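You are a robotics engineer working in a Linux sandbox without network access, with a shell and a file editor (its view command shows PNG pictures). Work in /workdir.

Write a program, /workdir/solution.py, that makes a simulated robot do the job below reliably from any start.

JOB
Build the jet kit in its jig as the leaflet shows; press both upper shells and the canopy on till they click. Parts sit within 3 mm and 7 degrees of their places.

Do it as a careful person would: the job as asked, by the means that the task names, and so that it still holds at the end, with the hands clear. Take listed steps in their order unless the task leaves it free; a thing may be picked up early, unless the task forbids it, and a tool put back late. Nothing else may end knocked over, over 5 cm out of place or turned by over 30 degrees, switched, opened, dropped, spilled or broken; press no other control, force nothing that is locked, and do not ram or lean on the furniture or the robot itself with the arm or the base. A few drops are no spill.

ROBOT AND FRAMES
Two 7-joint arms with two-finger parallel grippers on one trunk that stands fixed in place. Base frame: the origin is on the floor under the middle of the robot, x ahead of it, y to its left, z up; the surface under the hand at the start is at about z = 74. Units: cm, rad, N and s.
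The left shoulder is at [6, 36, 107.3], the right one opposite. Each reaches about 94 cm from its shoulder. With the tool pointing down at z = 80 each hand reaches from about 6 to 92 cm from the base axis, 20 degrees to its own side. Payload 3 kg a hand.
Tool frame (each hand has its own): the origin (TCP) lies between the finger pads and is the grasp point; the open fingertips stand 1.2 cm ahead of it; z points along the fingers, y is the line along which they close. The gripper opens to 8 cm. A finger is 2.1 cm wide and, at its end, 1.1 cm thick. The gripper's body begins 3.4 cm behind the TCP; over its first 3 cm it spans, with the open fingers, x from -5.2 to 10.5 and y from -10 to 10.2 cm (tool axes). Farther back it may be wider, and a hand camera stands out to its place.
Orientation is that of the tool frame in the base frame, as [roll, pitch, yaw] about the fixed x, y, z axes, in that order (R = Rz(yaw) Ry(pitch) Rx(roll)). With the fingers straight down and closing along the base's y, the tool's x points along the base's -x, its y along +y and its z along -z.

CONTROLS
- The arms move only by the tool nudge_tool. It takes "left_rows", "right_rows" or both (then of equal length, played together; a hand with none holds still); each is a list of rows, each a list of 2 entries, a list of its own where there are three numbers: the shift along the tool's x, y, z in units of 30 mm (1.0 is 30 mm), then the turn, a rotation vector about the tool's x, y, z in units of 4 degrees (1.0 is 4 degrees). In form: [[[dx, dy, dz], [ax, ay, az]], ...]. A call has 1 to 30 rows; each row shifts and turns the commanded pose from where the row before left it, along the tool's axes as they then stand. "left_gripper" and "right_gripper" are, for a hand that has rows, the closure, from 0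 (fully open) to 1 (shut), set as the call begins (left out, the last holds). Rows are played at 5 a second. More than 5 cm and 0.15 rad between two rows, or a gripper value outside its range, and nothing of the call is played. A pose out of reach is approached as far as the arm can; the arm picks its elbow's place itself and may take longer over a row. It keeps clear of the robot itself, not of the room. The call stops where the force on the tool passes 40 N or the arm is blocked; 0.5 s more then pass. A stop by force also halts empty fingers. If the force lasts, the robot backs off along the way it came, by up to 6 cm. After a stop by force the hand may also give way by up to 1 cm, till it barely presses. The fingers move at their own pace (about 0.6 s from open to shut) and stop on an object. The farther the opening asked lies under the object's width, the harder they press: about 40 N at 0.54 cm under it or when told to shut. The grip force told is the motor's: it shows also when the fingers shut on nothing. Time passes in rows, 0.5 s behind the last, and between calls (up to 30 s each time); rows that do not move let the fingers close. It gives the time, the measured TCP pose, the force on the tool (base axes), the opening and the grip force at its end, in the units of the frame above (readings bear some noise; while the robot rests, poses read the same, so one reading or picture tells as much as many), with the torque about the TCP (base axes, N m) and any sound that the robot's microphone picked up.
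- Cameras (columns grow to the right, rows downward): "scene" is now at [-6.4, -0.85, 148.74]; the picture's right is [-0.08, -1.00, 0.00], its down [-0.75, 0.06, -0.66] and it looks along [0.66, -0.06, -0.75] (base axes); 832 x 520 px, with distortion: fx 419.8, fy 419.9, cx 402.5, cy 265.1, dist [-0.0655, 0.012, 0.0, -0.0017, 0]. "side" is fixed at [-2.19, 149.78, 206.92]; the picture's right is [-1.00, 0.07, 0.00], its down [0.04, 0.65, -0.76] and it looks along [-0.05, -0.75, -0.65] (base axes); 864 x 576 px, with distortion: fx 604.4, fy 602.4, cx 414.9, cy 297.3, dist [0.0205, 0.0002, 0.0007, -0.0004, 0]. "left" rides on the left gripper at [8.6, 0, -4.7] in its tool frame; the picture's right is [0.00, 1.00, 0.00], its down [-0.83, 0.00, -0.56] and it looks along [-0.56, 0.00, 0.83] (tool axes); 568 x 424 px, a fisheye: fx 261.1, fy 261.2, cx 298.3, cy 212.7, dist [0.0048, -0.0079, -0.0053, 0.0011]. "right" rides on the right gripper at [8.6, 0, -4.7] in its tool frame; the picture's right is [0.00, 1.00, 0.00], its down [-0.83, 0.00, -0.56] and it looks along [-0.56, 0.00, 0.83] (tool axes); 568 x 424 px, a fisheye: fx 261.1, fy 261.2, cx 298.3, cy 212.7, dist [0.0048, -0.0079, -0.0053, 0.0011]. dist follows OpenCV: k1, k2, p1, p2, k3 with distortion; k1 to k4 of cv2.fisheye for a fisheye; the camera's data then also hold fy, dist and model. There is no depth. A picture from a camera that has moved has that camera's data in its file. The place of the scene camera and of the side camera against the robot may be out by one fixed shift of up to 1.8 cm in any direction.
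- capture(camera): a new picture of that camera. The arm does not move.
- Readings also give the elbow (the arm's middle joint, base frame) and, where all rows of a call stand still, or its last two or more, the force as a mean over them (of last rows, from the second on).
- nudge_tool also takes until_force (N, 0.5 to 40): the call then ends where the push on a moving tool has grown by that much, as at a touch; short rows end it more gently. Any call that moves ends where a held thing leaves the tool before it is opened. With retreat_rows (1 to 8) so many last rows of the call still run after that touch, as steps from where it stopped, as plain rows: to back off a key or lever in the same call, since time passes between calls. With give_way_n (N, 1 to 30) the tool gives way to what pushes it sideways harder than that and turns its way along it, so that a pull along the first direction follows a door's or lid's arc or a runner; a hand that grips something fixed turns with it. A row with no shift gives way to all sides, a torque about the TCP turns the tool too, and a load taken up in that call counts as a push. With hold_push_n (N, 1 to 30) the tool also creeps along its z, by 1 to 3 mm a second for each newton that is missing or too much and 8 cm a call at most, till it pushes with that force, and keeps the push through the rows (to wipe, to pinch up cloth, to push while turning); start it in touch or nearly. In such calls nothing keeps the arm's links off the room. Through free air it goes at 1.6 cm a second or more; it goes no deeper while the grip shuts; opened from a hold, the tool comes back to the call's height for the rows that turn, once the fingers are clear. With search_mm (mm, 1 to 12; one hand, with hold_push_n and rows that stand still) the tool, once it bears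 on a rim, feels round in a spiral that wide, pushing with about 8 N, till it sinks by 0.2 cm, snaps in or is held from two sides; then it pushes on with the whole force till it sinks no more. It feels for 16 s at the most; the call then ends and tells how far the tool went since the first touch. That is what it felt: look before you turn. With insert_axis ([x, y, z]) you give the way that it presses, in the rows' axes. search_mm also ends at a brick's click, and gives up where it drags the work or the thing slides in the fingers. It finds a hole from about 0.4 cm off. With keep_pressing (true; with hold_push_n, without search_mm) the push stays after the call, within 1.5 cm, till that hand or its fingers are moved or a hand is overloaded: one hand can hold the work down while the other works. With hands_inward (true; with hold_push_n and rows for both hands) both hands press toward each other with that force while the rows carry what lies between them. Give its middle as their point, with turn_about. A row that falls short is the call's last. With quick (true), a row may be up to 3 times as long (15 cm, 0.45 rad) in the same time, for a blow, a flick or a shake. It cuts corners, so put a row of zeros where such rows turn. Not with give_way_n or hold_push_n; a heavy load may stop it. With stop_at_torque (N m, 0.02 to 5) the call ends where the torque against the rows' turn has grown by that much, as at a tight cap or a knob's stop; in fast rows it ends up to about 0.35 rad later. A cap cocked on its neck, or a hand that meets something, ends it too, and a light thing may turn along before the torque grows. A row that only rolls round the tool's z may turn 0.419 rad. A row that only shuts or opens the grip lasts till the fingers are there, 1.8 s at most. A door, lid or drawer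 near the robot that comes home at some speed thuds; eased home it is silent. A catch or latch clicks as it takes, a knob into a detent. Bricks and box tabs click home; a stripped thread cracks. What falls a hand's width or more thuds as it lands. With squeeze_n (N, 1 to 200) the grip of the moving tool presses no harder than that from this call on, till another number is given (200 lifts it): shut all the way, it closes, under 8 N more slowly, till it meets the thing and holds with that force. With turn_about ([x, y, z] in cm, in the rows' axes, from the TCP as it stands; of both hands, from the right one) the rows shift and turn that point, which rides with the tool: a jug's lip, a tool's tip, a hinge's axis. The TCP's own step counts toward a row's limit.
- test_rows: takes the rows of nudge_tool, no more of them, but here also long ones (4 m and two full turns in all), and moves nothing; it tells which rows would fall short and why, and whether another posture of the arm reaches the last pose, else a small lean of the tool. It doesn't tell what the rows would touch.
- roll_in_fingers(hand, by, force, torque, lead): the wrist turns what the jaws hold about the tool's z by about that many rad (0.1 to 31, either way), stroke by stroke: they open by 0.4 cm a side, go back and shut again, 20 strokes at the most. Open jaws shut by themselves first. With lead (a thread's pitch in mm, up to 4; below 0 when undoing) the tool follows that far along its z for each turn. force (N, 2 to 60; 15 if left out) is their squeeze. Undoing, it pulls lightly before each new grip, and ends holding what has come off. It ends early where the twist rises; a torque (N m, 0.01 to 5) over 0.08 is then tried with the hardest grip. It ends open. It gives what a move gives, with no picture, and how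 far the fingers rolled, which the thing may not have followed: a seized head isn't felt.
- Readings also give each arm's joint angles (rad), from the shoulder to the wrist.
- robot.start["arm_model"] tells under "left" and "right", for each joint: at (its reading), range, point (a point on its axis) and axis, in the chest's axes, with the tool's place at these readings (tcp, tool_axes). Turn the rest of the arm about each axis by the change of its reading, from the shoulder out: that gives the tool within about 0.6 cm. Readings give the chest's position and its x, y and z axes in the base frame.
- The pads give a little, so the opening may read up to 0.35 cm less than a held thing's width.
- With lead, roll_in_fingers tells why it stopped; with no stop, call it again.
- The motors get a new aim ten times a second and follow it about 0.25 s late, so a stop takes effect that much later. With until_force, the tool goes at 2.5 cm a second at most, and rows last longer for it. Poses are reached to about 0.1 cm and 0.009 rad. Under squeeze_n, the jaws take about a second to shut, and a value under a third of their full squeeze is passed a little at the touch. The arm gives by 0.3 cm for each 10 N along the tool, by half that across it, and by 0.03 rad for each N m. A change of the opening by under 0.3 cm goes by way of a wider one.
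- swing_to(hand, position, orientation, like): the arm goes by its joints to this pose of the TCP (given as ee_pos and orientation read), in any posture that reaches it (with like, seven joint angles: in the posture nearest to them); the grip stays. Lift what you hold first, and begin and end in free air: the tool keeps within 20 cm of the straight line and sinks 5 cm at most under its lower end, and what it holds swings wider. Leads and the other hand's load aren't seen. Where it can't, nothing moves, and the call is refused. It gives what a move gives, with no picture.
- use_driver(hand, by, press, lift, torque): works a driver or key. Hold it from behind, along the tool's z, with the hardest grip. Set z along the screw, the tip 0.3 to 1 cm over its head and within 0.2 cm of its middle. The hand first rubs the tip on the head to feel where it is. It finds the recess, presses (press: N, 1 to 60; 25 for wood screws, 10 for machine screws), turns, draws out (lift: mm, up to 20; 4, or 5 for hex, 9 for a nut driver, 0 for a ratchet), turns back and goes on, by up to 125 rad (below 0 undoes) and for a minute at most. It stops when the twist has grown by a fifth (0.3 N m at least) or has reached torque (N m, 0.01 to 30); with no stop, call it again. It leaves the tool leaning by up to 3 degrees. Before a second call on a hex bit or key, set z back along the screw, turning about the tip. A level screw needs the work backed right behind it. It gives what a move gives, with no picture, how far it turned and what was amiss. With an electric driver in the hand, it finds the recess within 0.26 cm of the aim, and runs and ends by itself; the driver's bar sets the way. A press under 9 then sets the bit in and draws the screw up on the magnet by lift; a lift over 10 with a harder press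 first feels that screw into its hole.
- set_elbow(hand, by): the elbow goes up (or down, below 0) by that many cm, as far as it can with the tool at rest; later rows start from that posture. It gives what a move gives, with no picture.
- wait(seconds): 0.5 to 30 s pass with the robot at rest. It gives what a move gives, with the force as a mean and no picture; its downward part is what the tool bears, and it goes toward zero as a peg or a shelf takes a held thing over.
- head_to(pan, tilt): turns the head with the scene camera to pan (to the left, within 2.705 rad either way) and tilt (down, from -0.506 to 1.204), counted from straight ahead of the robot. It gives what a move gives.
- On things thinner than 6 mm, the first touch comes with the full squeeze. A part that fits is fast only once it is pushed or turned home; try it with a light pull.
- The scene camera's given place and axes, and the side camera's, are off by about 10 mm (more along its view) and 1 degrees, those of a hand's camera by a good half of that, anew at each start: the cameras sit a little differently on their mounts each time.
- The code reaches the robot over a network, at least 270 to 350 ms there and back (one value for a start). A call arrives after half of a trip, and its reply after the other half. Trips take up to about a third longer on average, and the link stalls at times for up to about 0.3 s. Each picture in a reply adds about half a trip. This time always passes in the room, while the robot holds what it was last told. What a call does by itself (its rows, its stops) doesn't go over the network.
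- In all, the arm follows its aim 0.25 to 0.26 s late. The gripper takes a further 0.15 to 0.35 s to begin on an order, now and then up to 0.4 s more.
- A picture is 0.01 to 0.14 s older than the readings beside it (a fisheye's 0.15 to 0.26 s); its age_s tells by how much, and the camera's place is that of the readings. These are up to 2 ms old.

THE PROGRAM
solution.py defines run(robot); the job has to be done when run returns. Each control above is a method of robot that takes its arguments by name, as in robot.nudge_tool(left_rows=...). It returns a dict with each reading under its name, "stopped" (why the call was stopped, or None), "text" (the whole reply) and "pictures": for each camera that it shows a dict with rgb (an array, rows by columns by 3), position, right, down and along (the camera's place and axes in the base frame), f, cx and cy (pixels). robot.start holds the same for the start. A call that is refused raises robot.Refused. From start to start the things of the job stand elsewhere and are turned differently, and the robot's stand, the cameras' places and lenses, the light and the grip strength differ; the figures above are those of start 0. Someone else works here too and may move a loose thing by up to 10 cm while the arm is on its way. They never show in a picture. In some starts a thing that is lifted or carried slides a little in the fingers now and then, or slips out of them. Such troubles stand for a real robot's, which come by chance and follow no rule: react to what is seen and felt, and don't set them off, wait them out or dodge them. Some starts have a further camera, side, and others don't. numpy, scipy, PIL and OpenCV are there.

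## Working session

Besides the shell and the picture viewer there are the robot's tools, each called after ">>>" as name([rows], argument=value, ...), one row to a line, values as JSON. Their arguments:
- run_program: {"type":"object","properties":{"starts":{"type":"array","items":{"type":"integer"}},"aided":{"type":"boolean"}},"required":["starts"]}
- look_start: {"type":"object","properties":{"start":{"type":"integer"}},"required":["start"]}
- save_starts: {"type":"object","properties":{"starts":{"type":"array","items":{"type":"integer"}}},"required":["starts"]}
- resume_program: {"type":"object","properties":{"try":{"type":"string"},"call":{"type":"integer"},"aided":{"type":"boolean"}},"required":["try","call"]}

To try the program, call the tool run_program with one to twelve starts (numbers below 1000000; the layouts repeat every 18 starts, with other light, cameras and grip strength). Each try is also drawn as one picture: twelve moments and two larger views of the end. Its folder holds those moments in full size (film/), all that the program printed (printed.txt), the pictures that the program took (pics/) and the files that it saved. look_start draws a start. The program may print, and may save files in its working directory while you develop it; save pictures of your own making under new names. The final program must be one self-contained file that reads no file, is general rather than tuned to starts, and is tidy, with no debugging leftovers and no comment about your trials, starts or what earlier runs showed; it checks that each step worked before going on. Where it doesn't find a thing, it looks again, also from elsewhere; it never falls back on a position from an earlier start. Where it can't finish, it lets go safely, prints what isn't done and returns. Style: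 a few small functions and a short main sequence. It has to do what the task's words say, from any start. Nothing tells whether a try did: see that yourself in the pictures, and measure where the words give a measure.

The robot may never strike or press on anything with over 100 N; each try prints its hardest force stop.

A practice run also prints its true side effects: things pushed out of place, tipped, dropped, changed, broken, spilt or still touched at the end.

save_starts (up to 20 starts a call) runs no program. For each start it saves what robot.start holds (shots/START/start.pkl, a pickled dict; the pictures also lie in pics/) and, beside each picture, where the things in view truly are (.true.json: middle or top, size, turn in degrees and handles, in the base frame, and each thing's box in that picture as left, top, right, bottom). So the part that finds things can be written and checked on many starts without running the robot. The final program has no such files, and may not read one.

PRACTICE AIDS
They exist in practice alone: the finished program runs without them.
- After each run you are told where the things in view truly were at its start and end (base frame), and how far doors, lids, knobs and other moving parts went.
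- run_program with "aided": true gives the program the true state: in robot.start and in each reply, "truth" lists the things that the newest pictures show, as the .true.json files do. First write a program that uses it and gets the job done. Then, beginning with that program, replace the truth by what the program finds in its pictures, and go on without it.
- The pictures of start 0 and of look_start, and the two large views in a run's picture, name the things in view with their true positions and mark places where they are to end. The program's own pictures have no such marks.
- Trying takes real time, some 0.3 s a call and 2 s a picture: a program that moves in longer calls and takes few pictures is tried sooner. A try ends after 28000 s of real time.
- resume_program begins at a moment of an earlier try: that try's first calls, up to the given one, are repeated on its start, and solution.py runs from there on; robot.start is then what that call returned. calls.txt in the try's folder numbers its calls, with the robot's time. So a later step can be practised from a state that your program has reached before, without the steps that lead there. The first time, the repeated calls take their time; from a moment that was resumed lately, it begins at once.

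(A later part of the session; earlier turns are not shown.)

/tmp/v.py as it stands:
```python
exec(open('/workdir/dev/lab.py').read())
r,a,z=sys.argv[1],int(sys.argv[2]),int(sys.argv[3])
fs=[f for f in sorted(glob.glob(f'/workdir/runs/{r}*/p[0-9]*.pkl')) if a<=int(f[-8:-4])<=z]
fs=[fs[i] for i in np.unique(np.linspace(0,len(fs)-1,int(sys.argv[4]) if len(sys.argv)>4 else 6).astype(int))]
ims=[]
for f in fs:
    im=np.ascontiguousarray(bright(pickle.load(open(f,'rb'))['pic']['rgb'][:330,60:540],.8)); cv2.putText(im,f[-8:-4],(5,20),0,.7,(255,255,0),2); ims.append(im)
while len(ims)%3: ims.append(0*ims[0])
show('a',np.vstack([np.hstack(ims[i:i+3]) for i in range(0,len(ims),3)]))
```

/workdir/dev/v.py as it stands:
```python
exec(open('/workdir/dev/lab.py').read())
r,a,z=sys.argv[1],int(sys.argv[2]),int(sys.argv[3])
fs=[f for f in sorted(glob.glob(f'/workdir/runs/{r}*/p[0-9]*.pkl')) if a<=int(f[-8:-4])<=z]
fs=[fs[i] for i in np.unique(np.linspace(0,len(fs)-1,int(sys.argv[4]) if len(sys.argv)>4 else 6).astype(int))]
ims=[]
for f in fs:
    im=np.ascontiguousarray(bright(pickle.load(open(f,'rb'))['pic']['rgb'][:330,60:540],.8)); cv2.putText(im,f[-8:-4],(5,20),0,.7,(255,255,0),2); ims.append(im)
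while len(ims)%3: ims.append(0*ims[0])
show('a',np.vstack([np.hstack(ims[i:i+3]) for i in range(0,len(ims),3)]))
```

```bash
cd /workdir; sed -n '/^100[2-9] /p;/^101[0-4] /p' runs/034_start73/replies.txt | cut -c1-210; awk '/--- 14/{p=1} p' runs/034_start85/notes.txt | grep -v -E 'misfit|inhand|settle|located $|review|rub' | cut -c1-120 | head -60
```

```text
1002 2032.1 nudge l 2 {} [65.75, 13.68, 84.01] [-1.0, -0.6, 1.4] [0.01, 0.0, 0.0] 0.03 | 
1003 2033.3 nudge l 2 {} [65.75, 13.69, 84.12] [0.8, 0.4, 0.1] [0.02, 0.0, 0.01] 0.03 | 
1004 2034.5 nudge l 2 {} [65.77, 13.57, 84.03] [-0.7, 1.0, 0.1] [0.04, -0.03, 0.02] 0.03 | 
1005 2039.6 nudge l 21 {'until_force': 10} [65.8, 13.76, 82.87] [-0.2, -0.1, -0.4] [-0.01, -0.02, -0.01] 0.03 | heard: pop stopped in row 21 (left hand): the force on the tool changed by as much as was asked; t
1006 2041.2 nudge l 4 {} [65.83, 13.73, 85.82] [0.2, 0.1, 0.2] [-0.03, 0.02, 0.02] 0.03 | 
1007 2043.4 nudge l 6 {'left_gripper': 1.0} [65.72, 18.56, 82.33] [0.58, 0.07, -0.68] [-0.02, 0.0, 0.01] 0.03 | 
1008 2044.6 nudge l 2 {} [65.71, 18.56, 82.34] [0.05, -0.22, 0.03] [-0.04, -0.02, 0.0] 0.03 | 
1009 2049.3 nudge l 21 {'until_force': 10} [65.71, 18.54, 81.39] [-0.8, 0.9, -0.2] [-0.03, 0.01, 0.0] 0.02 | heard: snap stopped in row 19 (left hand): the force on the tool changed by as much as was asked; the
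1010 2052.1 nudge l 10 {'hold_push_n': 8} [65.73, 18.56, 81.36] [-4.5, -0.1, 9.0] [-0.07, 0.06, -0.07] 0.02 | 
1011 2053.7 nudge l 4 {} [65.64, 18.61, 84.03] [-1.0, 0.5, 0.0] [-0.01, 0.01, -0.01] 0.03 | 
1012 2056.7 nudge l 10 {'left_gripper': 1.0} [65.96, 2.99, 82.97] [-0.02, -0.03, 0.22] [-0.01, 0.01, -0.03] 0.03 | 
1013 2057.9 nudge l 2 {} [65.96, 3.0, 82.99] [-0.04, -0.21, -0.09] [-0.01, 0.02, -0.03] 0.03 | 
1014 2061.3 nudge l 12 {'left_gripper': 0.0} [46.77, 4.98, 81.1] [0.0, -0.04, -0.52] [0.0, 0.01, -0.01] 8.01 | 
661 --- 14 canopy
665 pressed front shell [-0.13 0.05 0.98|-0.4 0.2 0.0] ['snap', 'snap', 'pop', 'snap']
673 pressed rear shell [-0.02 0.07 0.98|-0.5 0.2 -0.1] ['snap', 'snap', 'pop', 'snap']
681 close canopy q0.66
681 plan right w3.0 tcp[0.39 0.01 2.35] lean6/6 c3.3 from[-8.4  8.3 -0. ]
695 gap canopy -0.66 (0.1 0.0 6.3) [-0.09 0.01 -0.16|0.4 0.0 -0.3]
696 held canopy 0.54 0.80 [0.03 -0.04 0.02|0.0 -0.0 -0.8]
698 STOP nudge_tool stopped in row 8 (right hand): the held thing left the tool; the commanded pose is now the measured 
698 !! The canopy needs another try: the right hand did not get through.
718 close canopy q0.16
726 wide canopy q0.59
732 close canopy q0.67
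738 close canopy q0.67
738 plan left w3.0 tcp[0.39 0.01 2.35] lean6/6 c3.3 from[-8.3  7.1  0. ]
745 !! The canopy needs another try: the fingers met something on their way round the canopy.
765 close canopy q0.68
765 plan left w3.0 tcp[0.39 0.01 2.35] lean6/6 c3.6 from[-8.3  7.1  0. ]
775 gap canopy -0.64 (0.0 0.4 2.3) [0.03 -0.08 -0.15|0.1 -0.2 -0.2]
776 held canopy 0.60 0.78 [-0.02 0.01 -0.00|0.1 -0.2 0.3]
778 STOP nudge_tool stopped in row 8 (left hand): the held thing left the tool; the commanded pose is now the measured o
778 !! The canopy needs another try: the left hand did not get through.
798 close canopy q0.13
806 wide canopy q0.38
812 close canopy q0.30
819 close canopy q0.29
819 plan left w2.9 tcp[1.   0.   2.45] lean15/0 c4.2 from[-1.2 12.9 -0.1]
825 !! The canopy needs another try: the fingers met something on their way round the canopy.
845 close canopy q0.31
845 plan left w3.1 tcp[-0.56  0.    2.05] lean18/6 c4.2 from[-1.2 13.  -0. ]
854 gap canopy 0.00 (-0.1 -0.6 -0.7) [-0.02 -0.02 0.00|0.0 -0.1 0.3]
855 held canopy 0.31 0.82 [0.02 0.01 -0.00|0.1 -0.6 -0.3]
858 track canopy 98 q0.53 q0.59 [-0.04 -0.01 -0.01|-0.0 1.1 -0.2]
864 touch canopy [0.01 0.02 1.24|0.0 0.0 -0.3] (-0.8 -0.3 1.4)
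866 touch canopy [0.01 -0.01 1.21|0.0 0.0 -0.3] (-0.3 -0.3 2.6)
868 touch canopy [0.01 -0.01 1.21|0.0 0.0 -0.3] (-0.3 0.9 2.6)
870 touch canopy [-0.03 0.02 1.21|-0.1 0.0 -0.3] (0.4 0.9 1.3)
872 touch canopy [-0.02 0.06 1.21|0.0 0.0 -0.3] (-0.1 0.5 2.5)
874 touch canopy [0.05 -0.01 1.21|-0.1 0.0 -0.3] (0.6 0.5 1.8)
876 touch canopy [-0.04 -0.01 1.21|-0.1 0.0 -0.3] (0.3 -0.8 1.8)
878 touch canopy [-0.06 0.12 1.17|0.0 0.0 -0.3] (-0.8 0.8 2.4)
880 touch canopy [0.06 -0.11 1.22|-0.1 0.0 -0.3] (-0.2 0.8 3.4)
882 touch canopy [0.03 -0.03 1.20|0.0 0.0 -0.3] (-0.4 1.6 2.9)
884 track canopy 98 q0.50 q0.58 [-0.04 -0.01 -0.02|-0.1 1.1 -0.7]
884 host [0.14 0.04 0.00|0.0 0.0 -0.2]
890 touch canopy [-0.04 -0.02 1.26|-0.0 0.5 -0.2] (-0.9 0.2 0.9)
892 touch canopy [-0.01 -0.03 1.24|-0.0 0.5 -0.2] (0.5 0.9 0.9)
894 touch canopy [-0.00 0.06 1.23|-0.0 0.5 -0.2] (0.4 0.7 2.6)
896 touch canopy [-0.01 0.06 1.23|-0.0 0.5 -0.2] (-0.3 0.6 1.5)
898 touch canopy [0.01 -0.01 1.24|-0.0 0.5 -0.2] (0.3 0.6 1.3)
900 touch canopy [-0.01 -0.03 1.24|-0.0 0.5 -0.2] (-0.5 0.4 1.6)
902 touch canopy [-0.06 0.06 1.21|-0.0 0.5 -0.2] (-0.7 0.5 1.2)
904 touch canopy [-0.07 0.06 1.20|-0.0 0.5 -0.2] (-0.5 -0.8 2.4)
906 touch canopy [-0.08 -0.03 1.21|-0.0 0.5 -0.1] (0.9 0.9 2.4)
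908 touch canopy [-0.02 -0.09 1.22|-0.0 0.5 -0.1] (0.6 1.3 1.2)
909 !! The canopy needs another try: the canopy does not go in.
933 close canopy q0.29
939 close canopy q0.29
939 plan left w2.9 tcp[0.5  0.   2.45] lean13/0 c5.0 from[-1.3 12.9 -0.2]
952 gap canopy 0.16 (-0.5 -0.1 0.7) [-0.04 0.10 -0.03|0.2 -0.0 0.1]
953 held canopy 0.27 0.81 [-0.01 -0.01 0.03|-0.0 0.3 -0.4]
```

```bash
cd /workdir; for s in 73 77 82 83 86; do awk '/--- 14/{p=1} /--- 15/{p=0} p' runs/034_start$s/notes.txt | grep -E 'plan|via|gap|close' | cut -c1-100; done; grep -h -B3 -A2 "heard: pop" runs/034_*/notes.txt | cut -c1-100; python3 dev/v.py 034_start85 732 845 6
```

```text
694 close canopy q0.50
694 plan right w3.1 tcp[ 0.3 -0.   1.8] lean0/0 c1.0 from[ -3. -12.  -0.]
708 gap canopy -0.21 (-0.1 -0.1 -0.1) [0.14 0.01 -0.03|0.1 -0.2 -0.1]
678 close canopy q0.54
678 plan left w3.1 tcp[ 0.3 -0.   1.8] lean0/0 c1.0 from[-20.7  -5.7   0. ]
689 gap canopy -0.20 (-0.2 0.0 0.4) [0.01 0.05 -0.02|0.1 -0.1 0.1]
667 close canopy q0.61
667 plan left w3.1 tcp[ 0.3 -0.   1.8] lean0/0 c1.1 from[-41.3   1.   -1. ]
679 gap canopy -0.19 (-0.1 0.1 0.2) [0.03 0.00 0.01|-0.2 0.5 0.3]
700 close canopy q0.60
700 plan left w3.1 tcp[ 0.3 -0.   1.8] lean0/0 c1.0 from[-33.1  -9.5   0. ]
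713 gap canopy -0.19 (-0.2 0.2 0.2) [-0.04 0.06 0.01|0.3 -0.1 0.2]
748 close canopy q0.00
762 close canopy q0.47
762 plan left w3.1 tcp[ 0.3 -0.   1.8] lean0/0 c1.0 from[-24.6   3.3   0. ]
772 gap canopy -0.18 (0.0 0.5 0.1) [0.06 -0.01 0.00|0.0 -0.0 -0.1]
980 => OK port wing TRUE[-0.1   0.07 -0.29] dyaw-0 tilt1/1 cpu260 real2496
989 pressed front shell [0.00 0.07 0.96|-0.0 -0.1 -0.1] ['snap', 'snap', 'snap']
997 pressed rear shell [0.08 0.24 0.96|-0.1 0.1 0.2] ['snap', 'snap', 'snap']
1005 HEARD ['heard: pop']
1005 pressed canopy [0.04 -0.12 1.18|-0.1 -0.2 -0.2] ['snap', 'snap', 'snap', 'pop']
1009 HEARD ['heard: snap']
--
649 touch fin [-0.08 -0.06 0.79|0.0 0.0 -0.0] (0.5 0.9 1.3)
650 settle [-0.10 -0.11 0.77|0.1 -0.0 -0.0] (0.6 1.5 3.0)
651 touch fin [-0.09 -0.07 0.80|0.0 0.0 -0.0] (0.7 1.0 1.9)
652 HEARD ['heard: pop']
652 rub [-0.03 0.10 0.01|0.1 -0.0 0.1] (0.2 1.9 4.8)
653 HEARD ['heard: snap']
--
777 track canopy 175 q0.57 q0.59 [0.08 0.00 -0.02|-0.6 -1.1 0.2]
783 HEARD ['heard: snap']
783 touch canopy [0.04 -0.02 -0.07|-0.1 -0.2 -0.4] (1.8 -2.0 -1.9)
784 HEARD ['heard: pop']
791 sits canopy q0.56 q0.56 [-0.03 -0.01 0.06|0.0 -0.2 -0.6]
791 misfit canopy [-0.03 -0.02 0.06|-0.1 -0.2 -0.6]
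```

View /workdir/v/a.png

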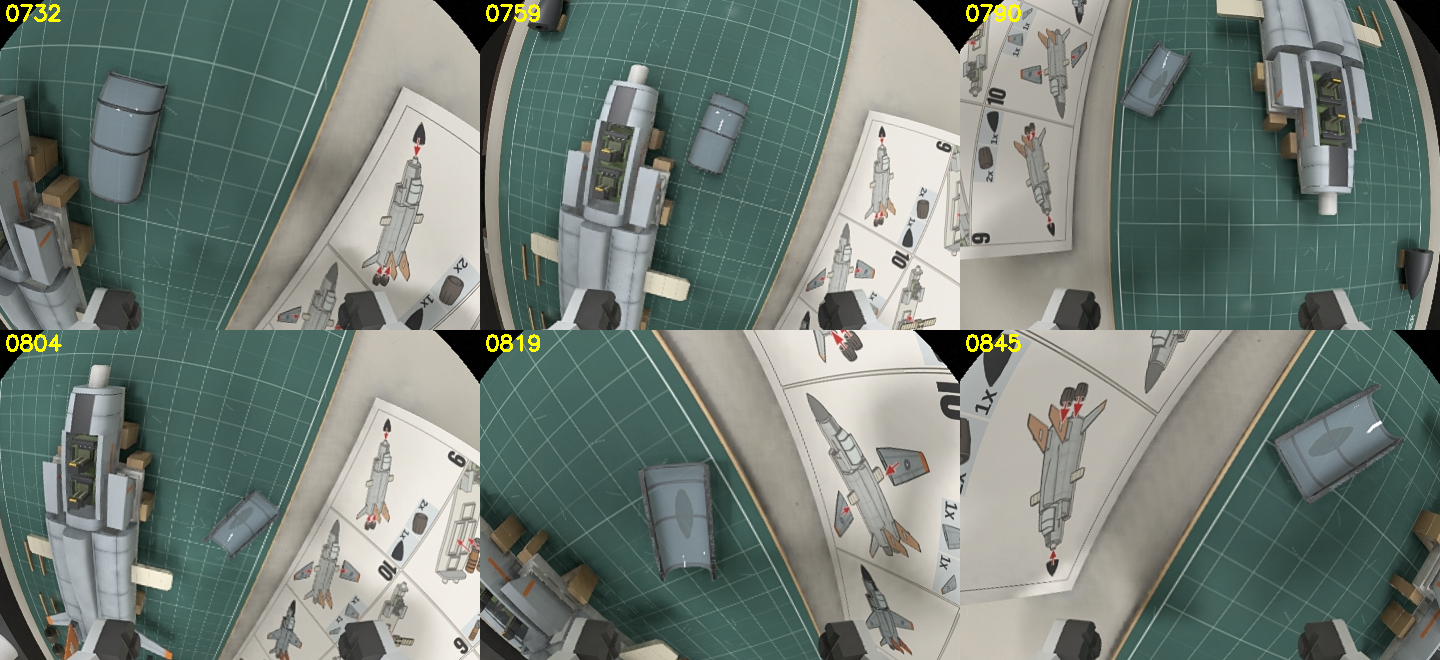

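```bash
cd /workdir; wc -l src/*.py dev/*.py
```

```text
    76 src/a_base.py
   290 src/b_shapes.py
   217 src/c_pic.py
   147 src/d_arm.py
    65 src/e_fit.py
   202 src/f_find.py
   130 src/g_kit.py
   203 src/h_bench.py
   252 src/i_look.py
   125 src/j_plan.py
   210 src/k_act.py
   166 src/m_main.py
    53 dev/cal.py
    88 dev/debug.py
     4 dev/ed.py
    69 dev/geo.py
    87 dev/lab.py
    22 dev/m_hull.py
    51 dev/m_parts.py
    41 dev/m_shell.py
   111 dev/mesh.py
    66 dev/mv.py
     4 dev/t_ik.py
     9 dev/v.py
   115 dev/x0.py
    19 dev/x_reach.py
  2822 total
```

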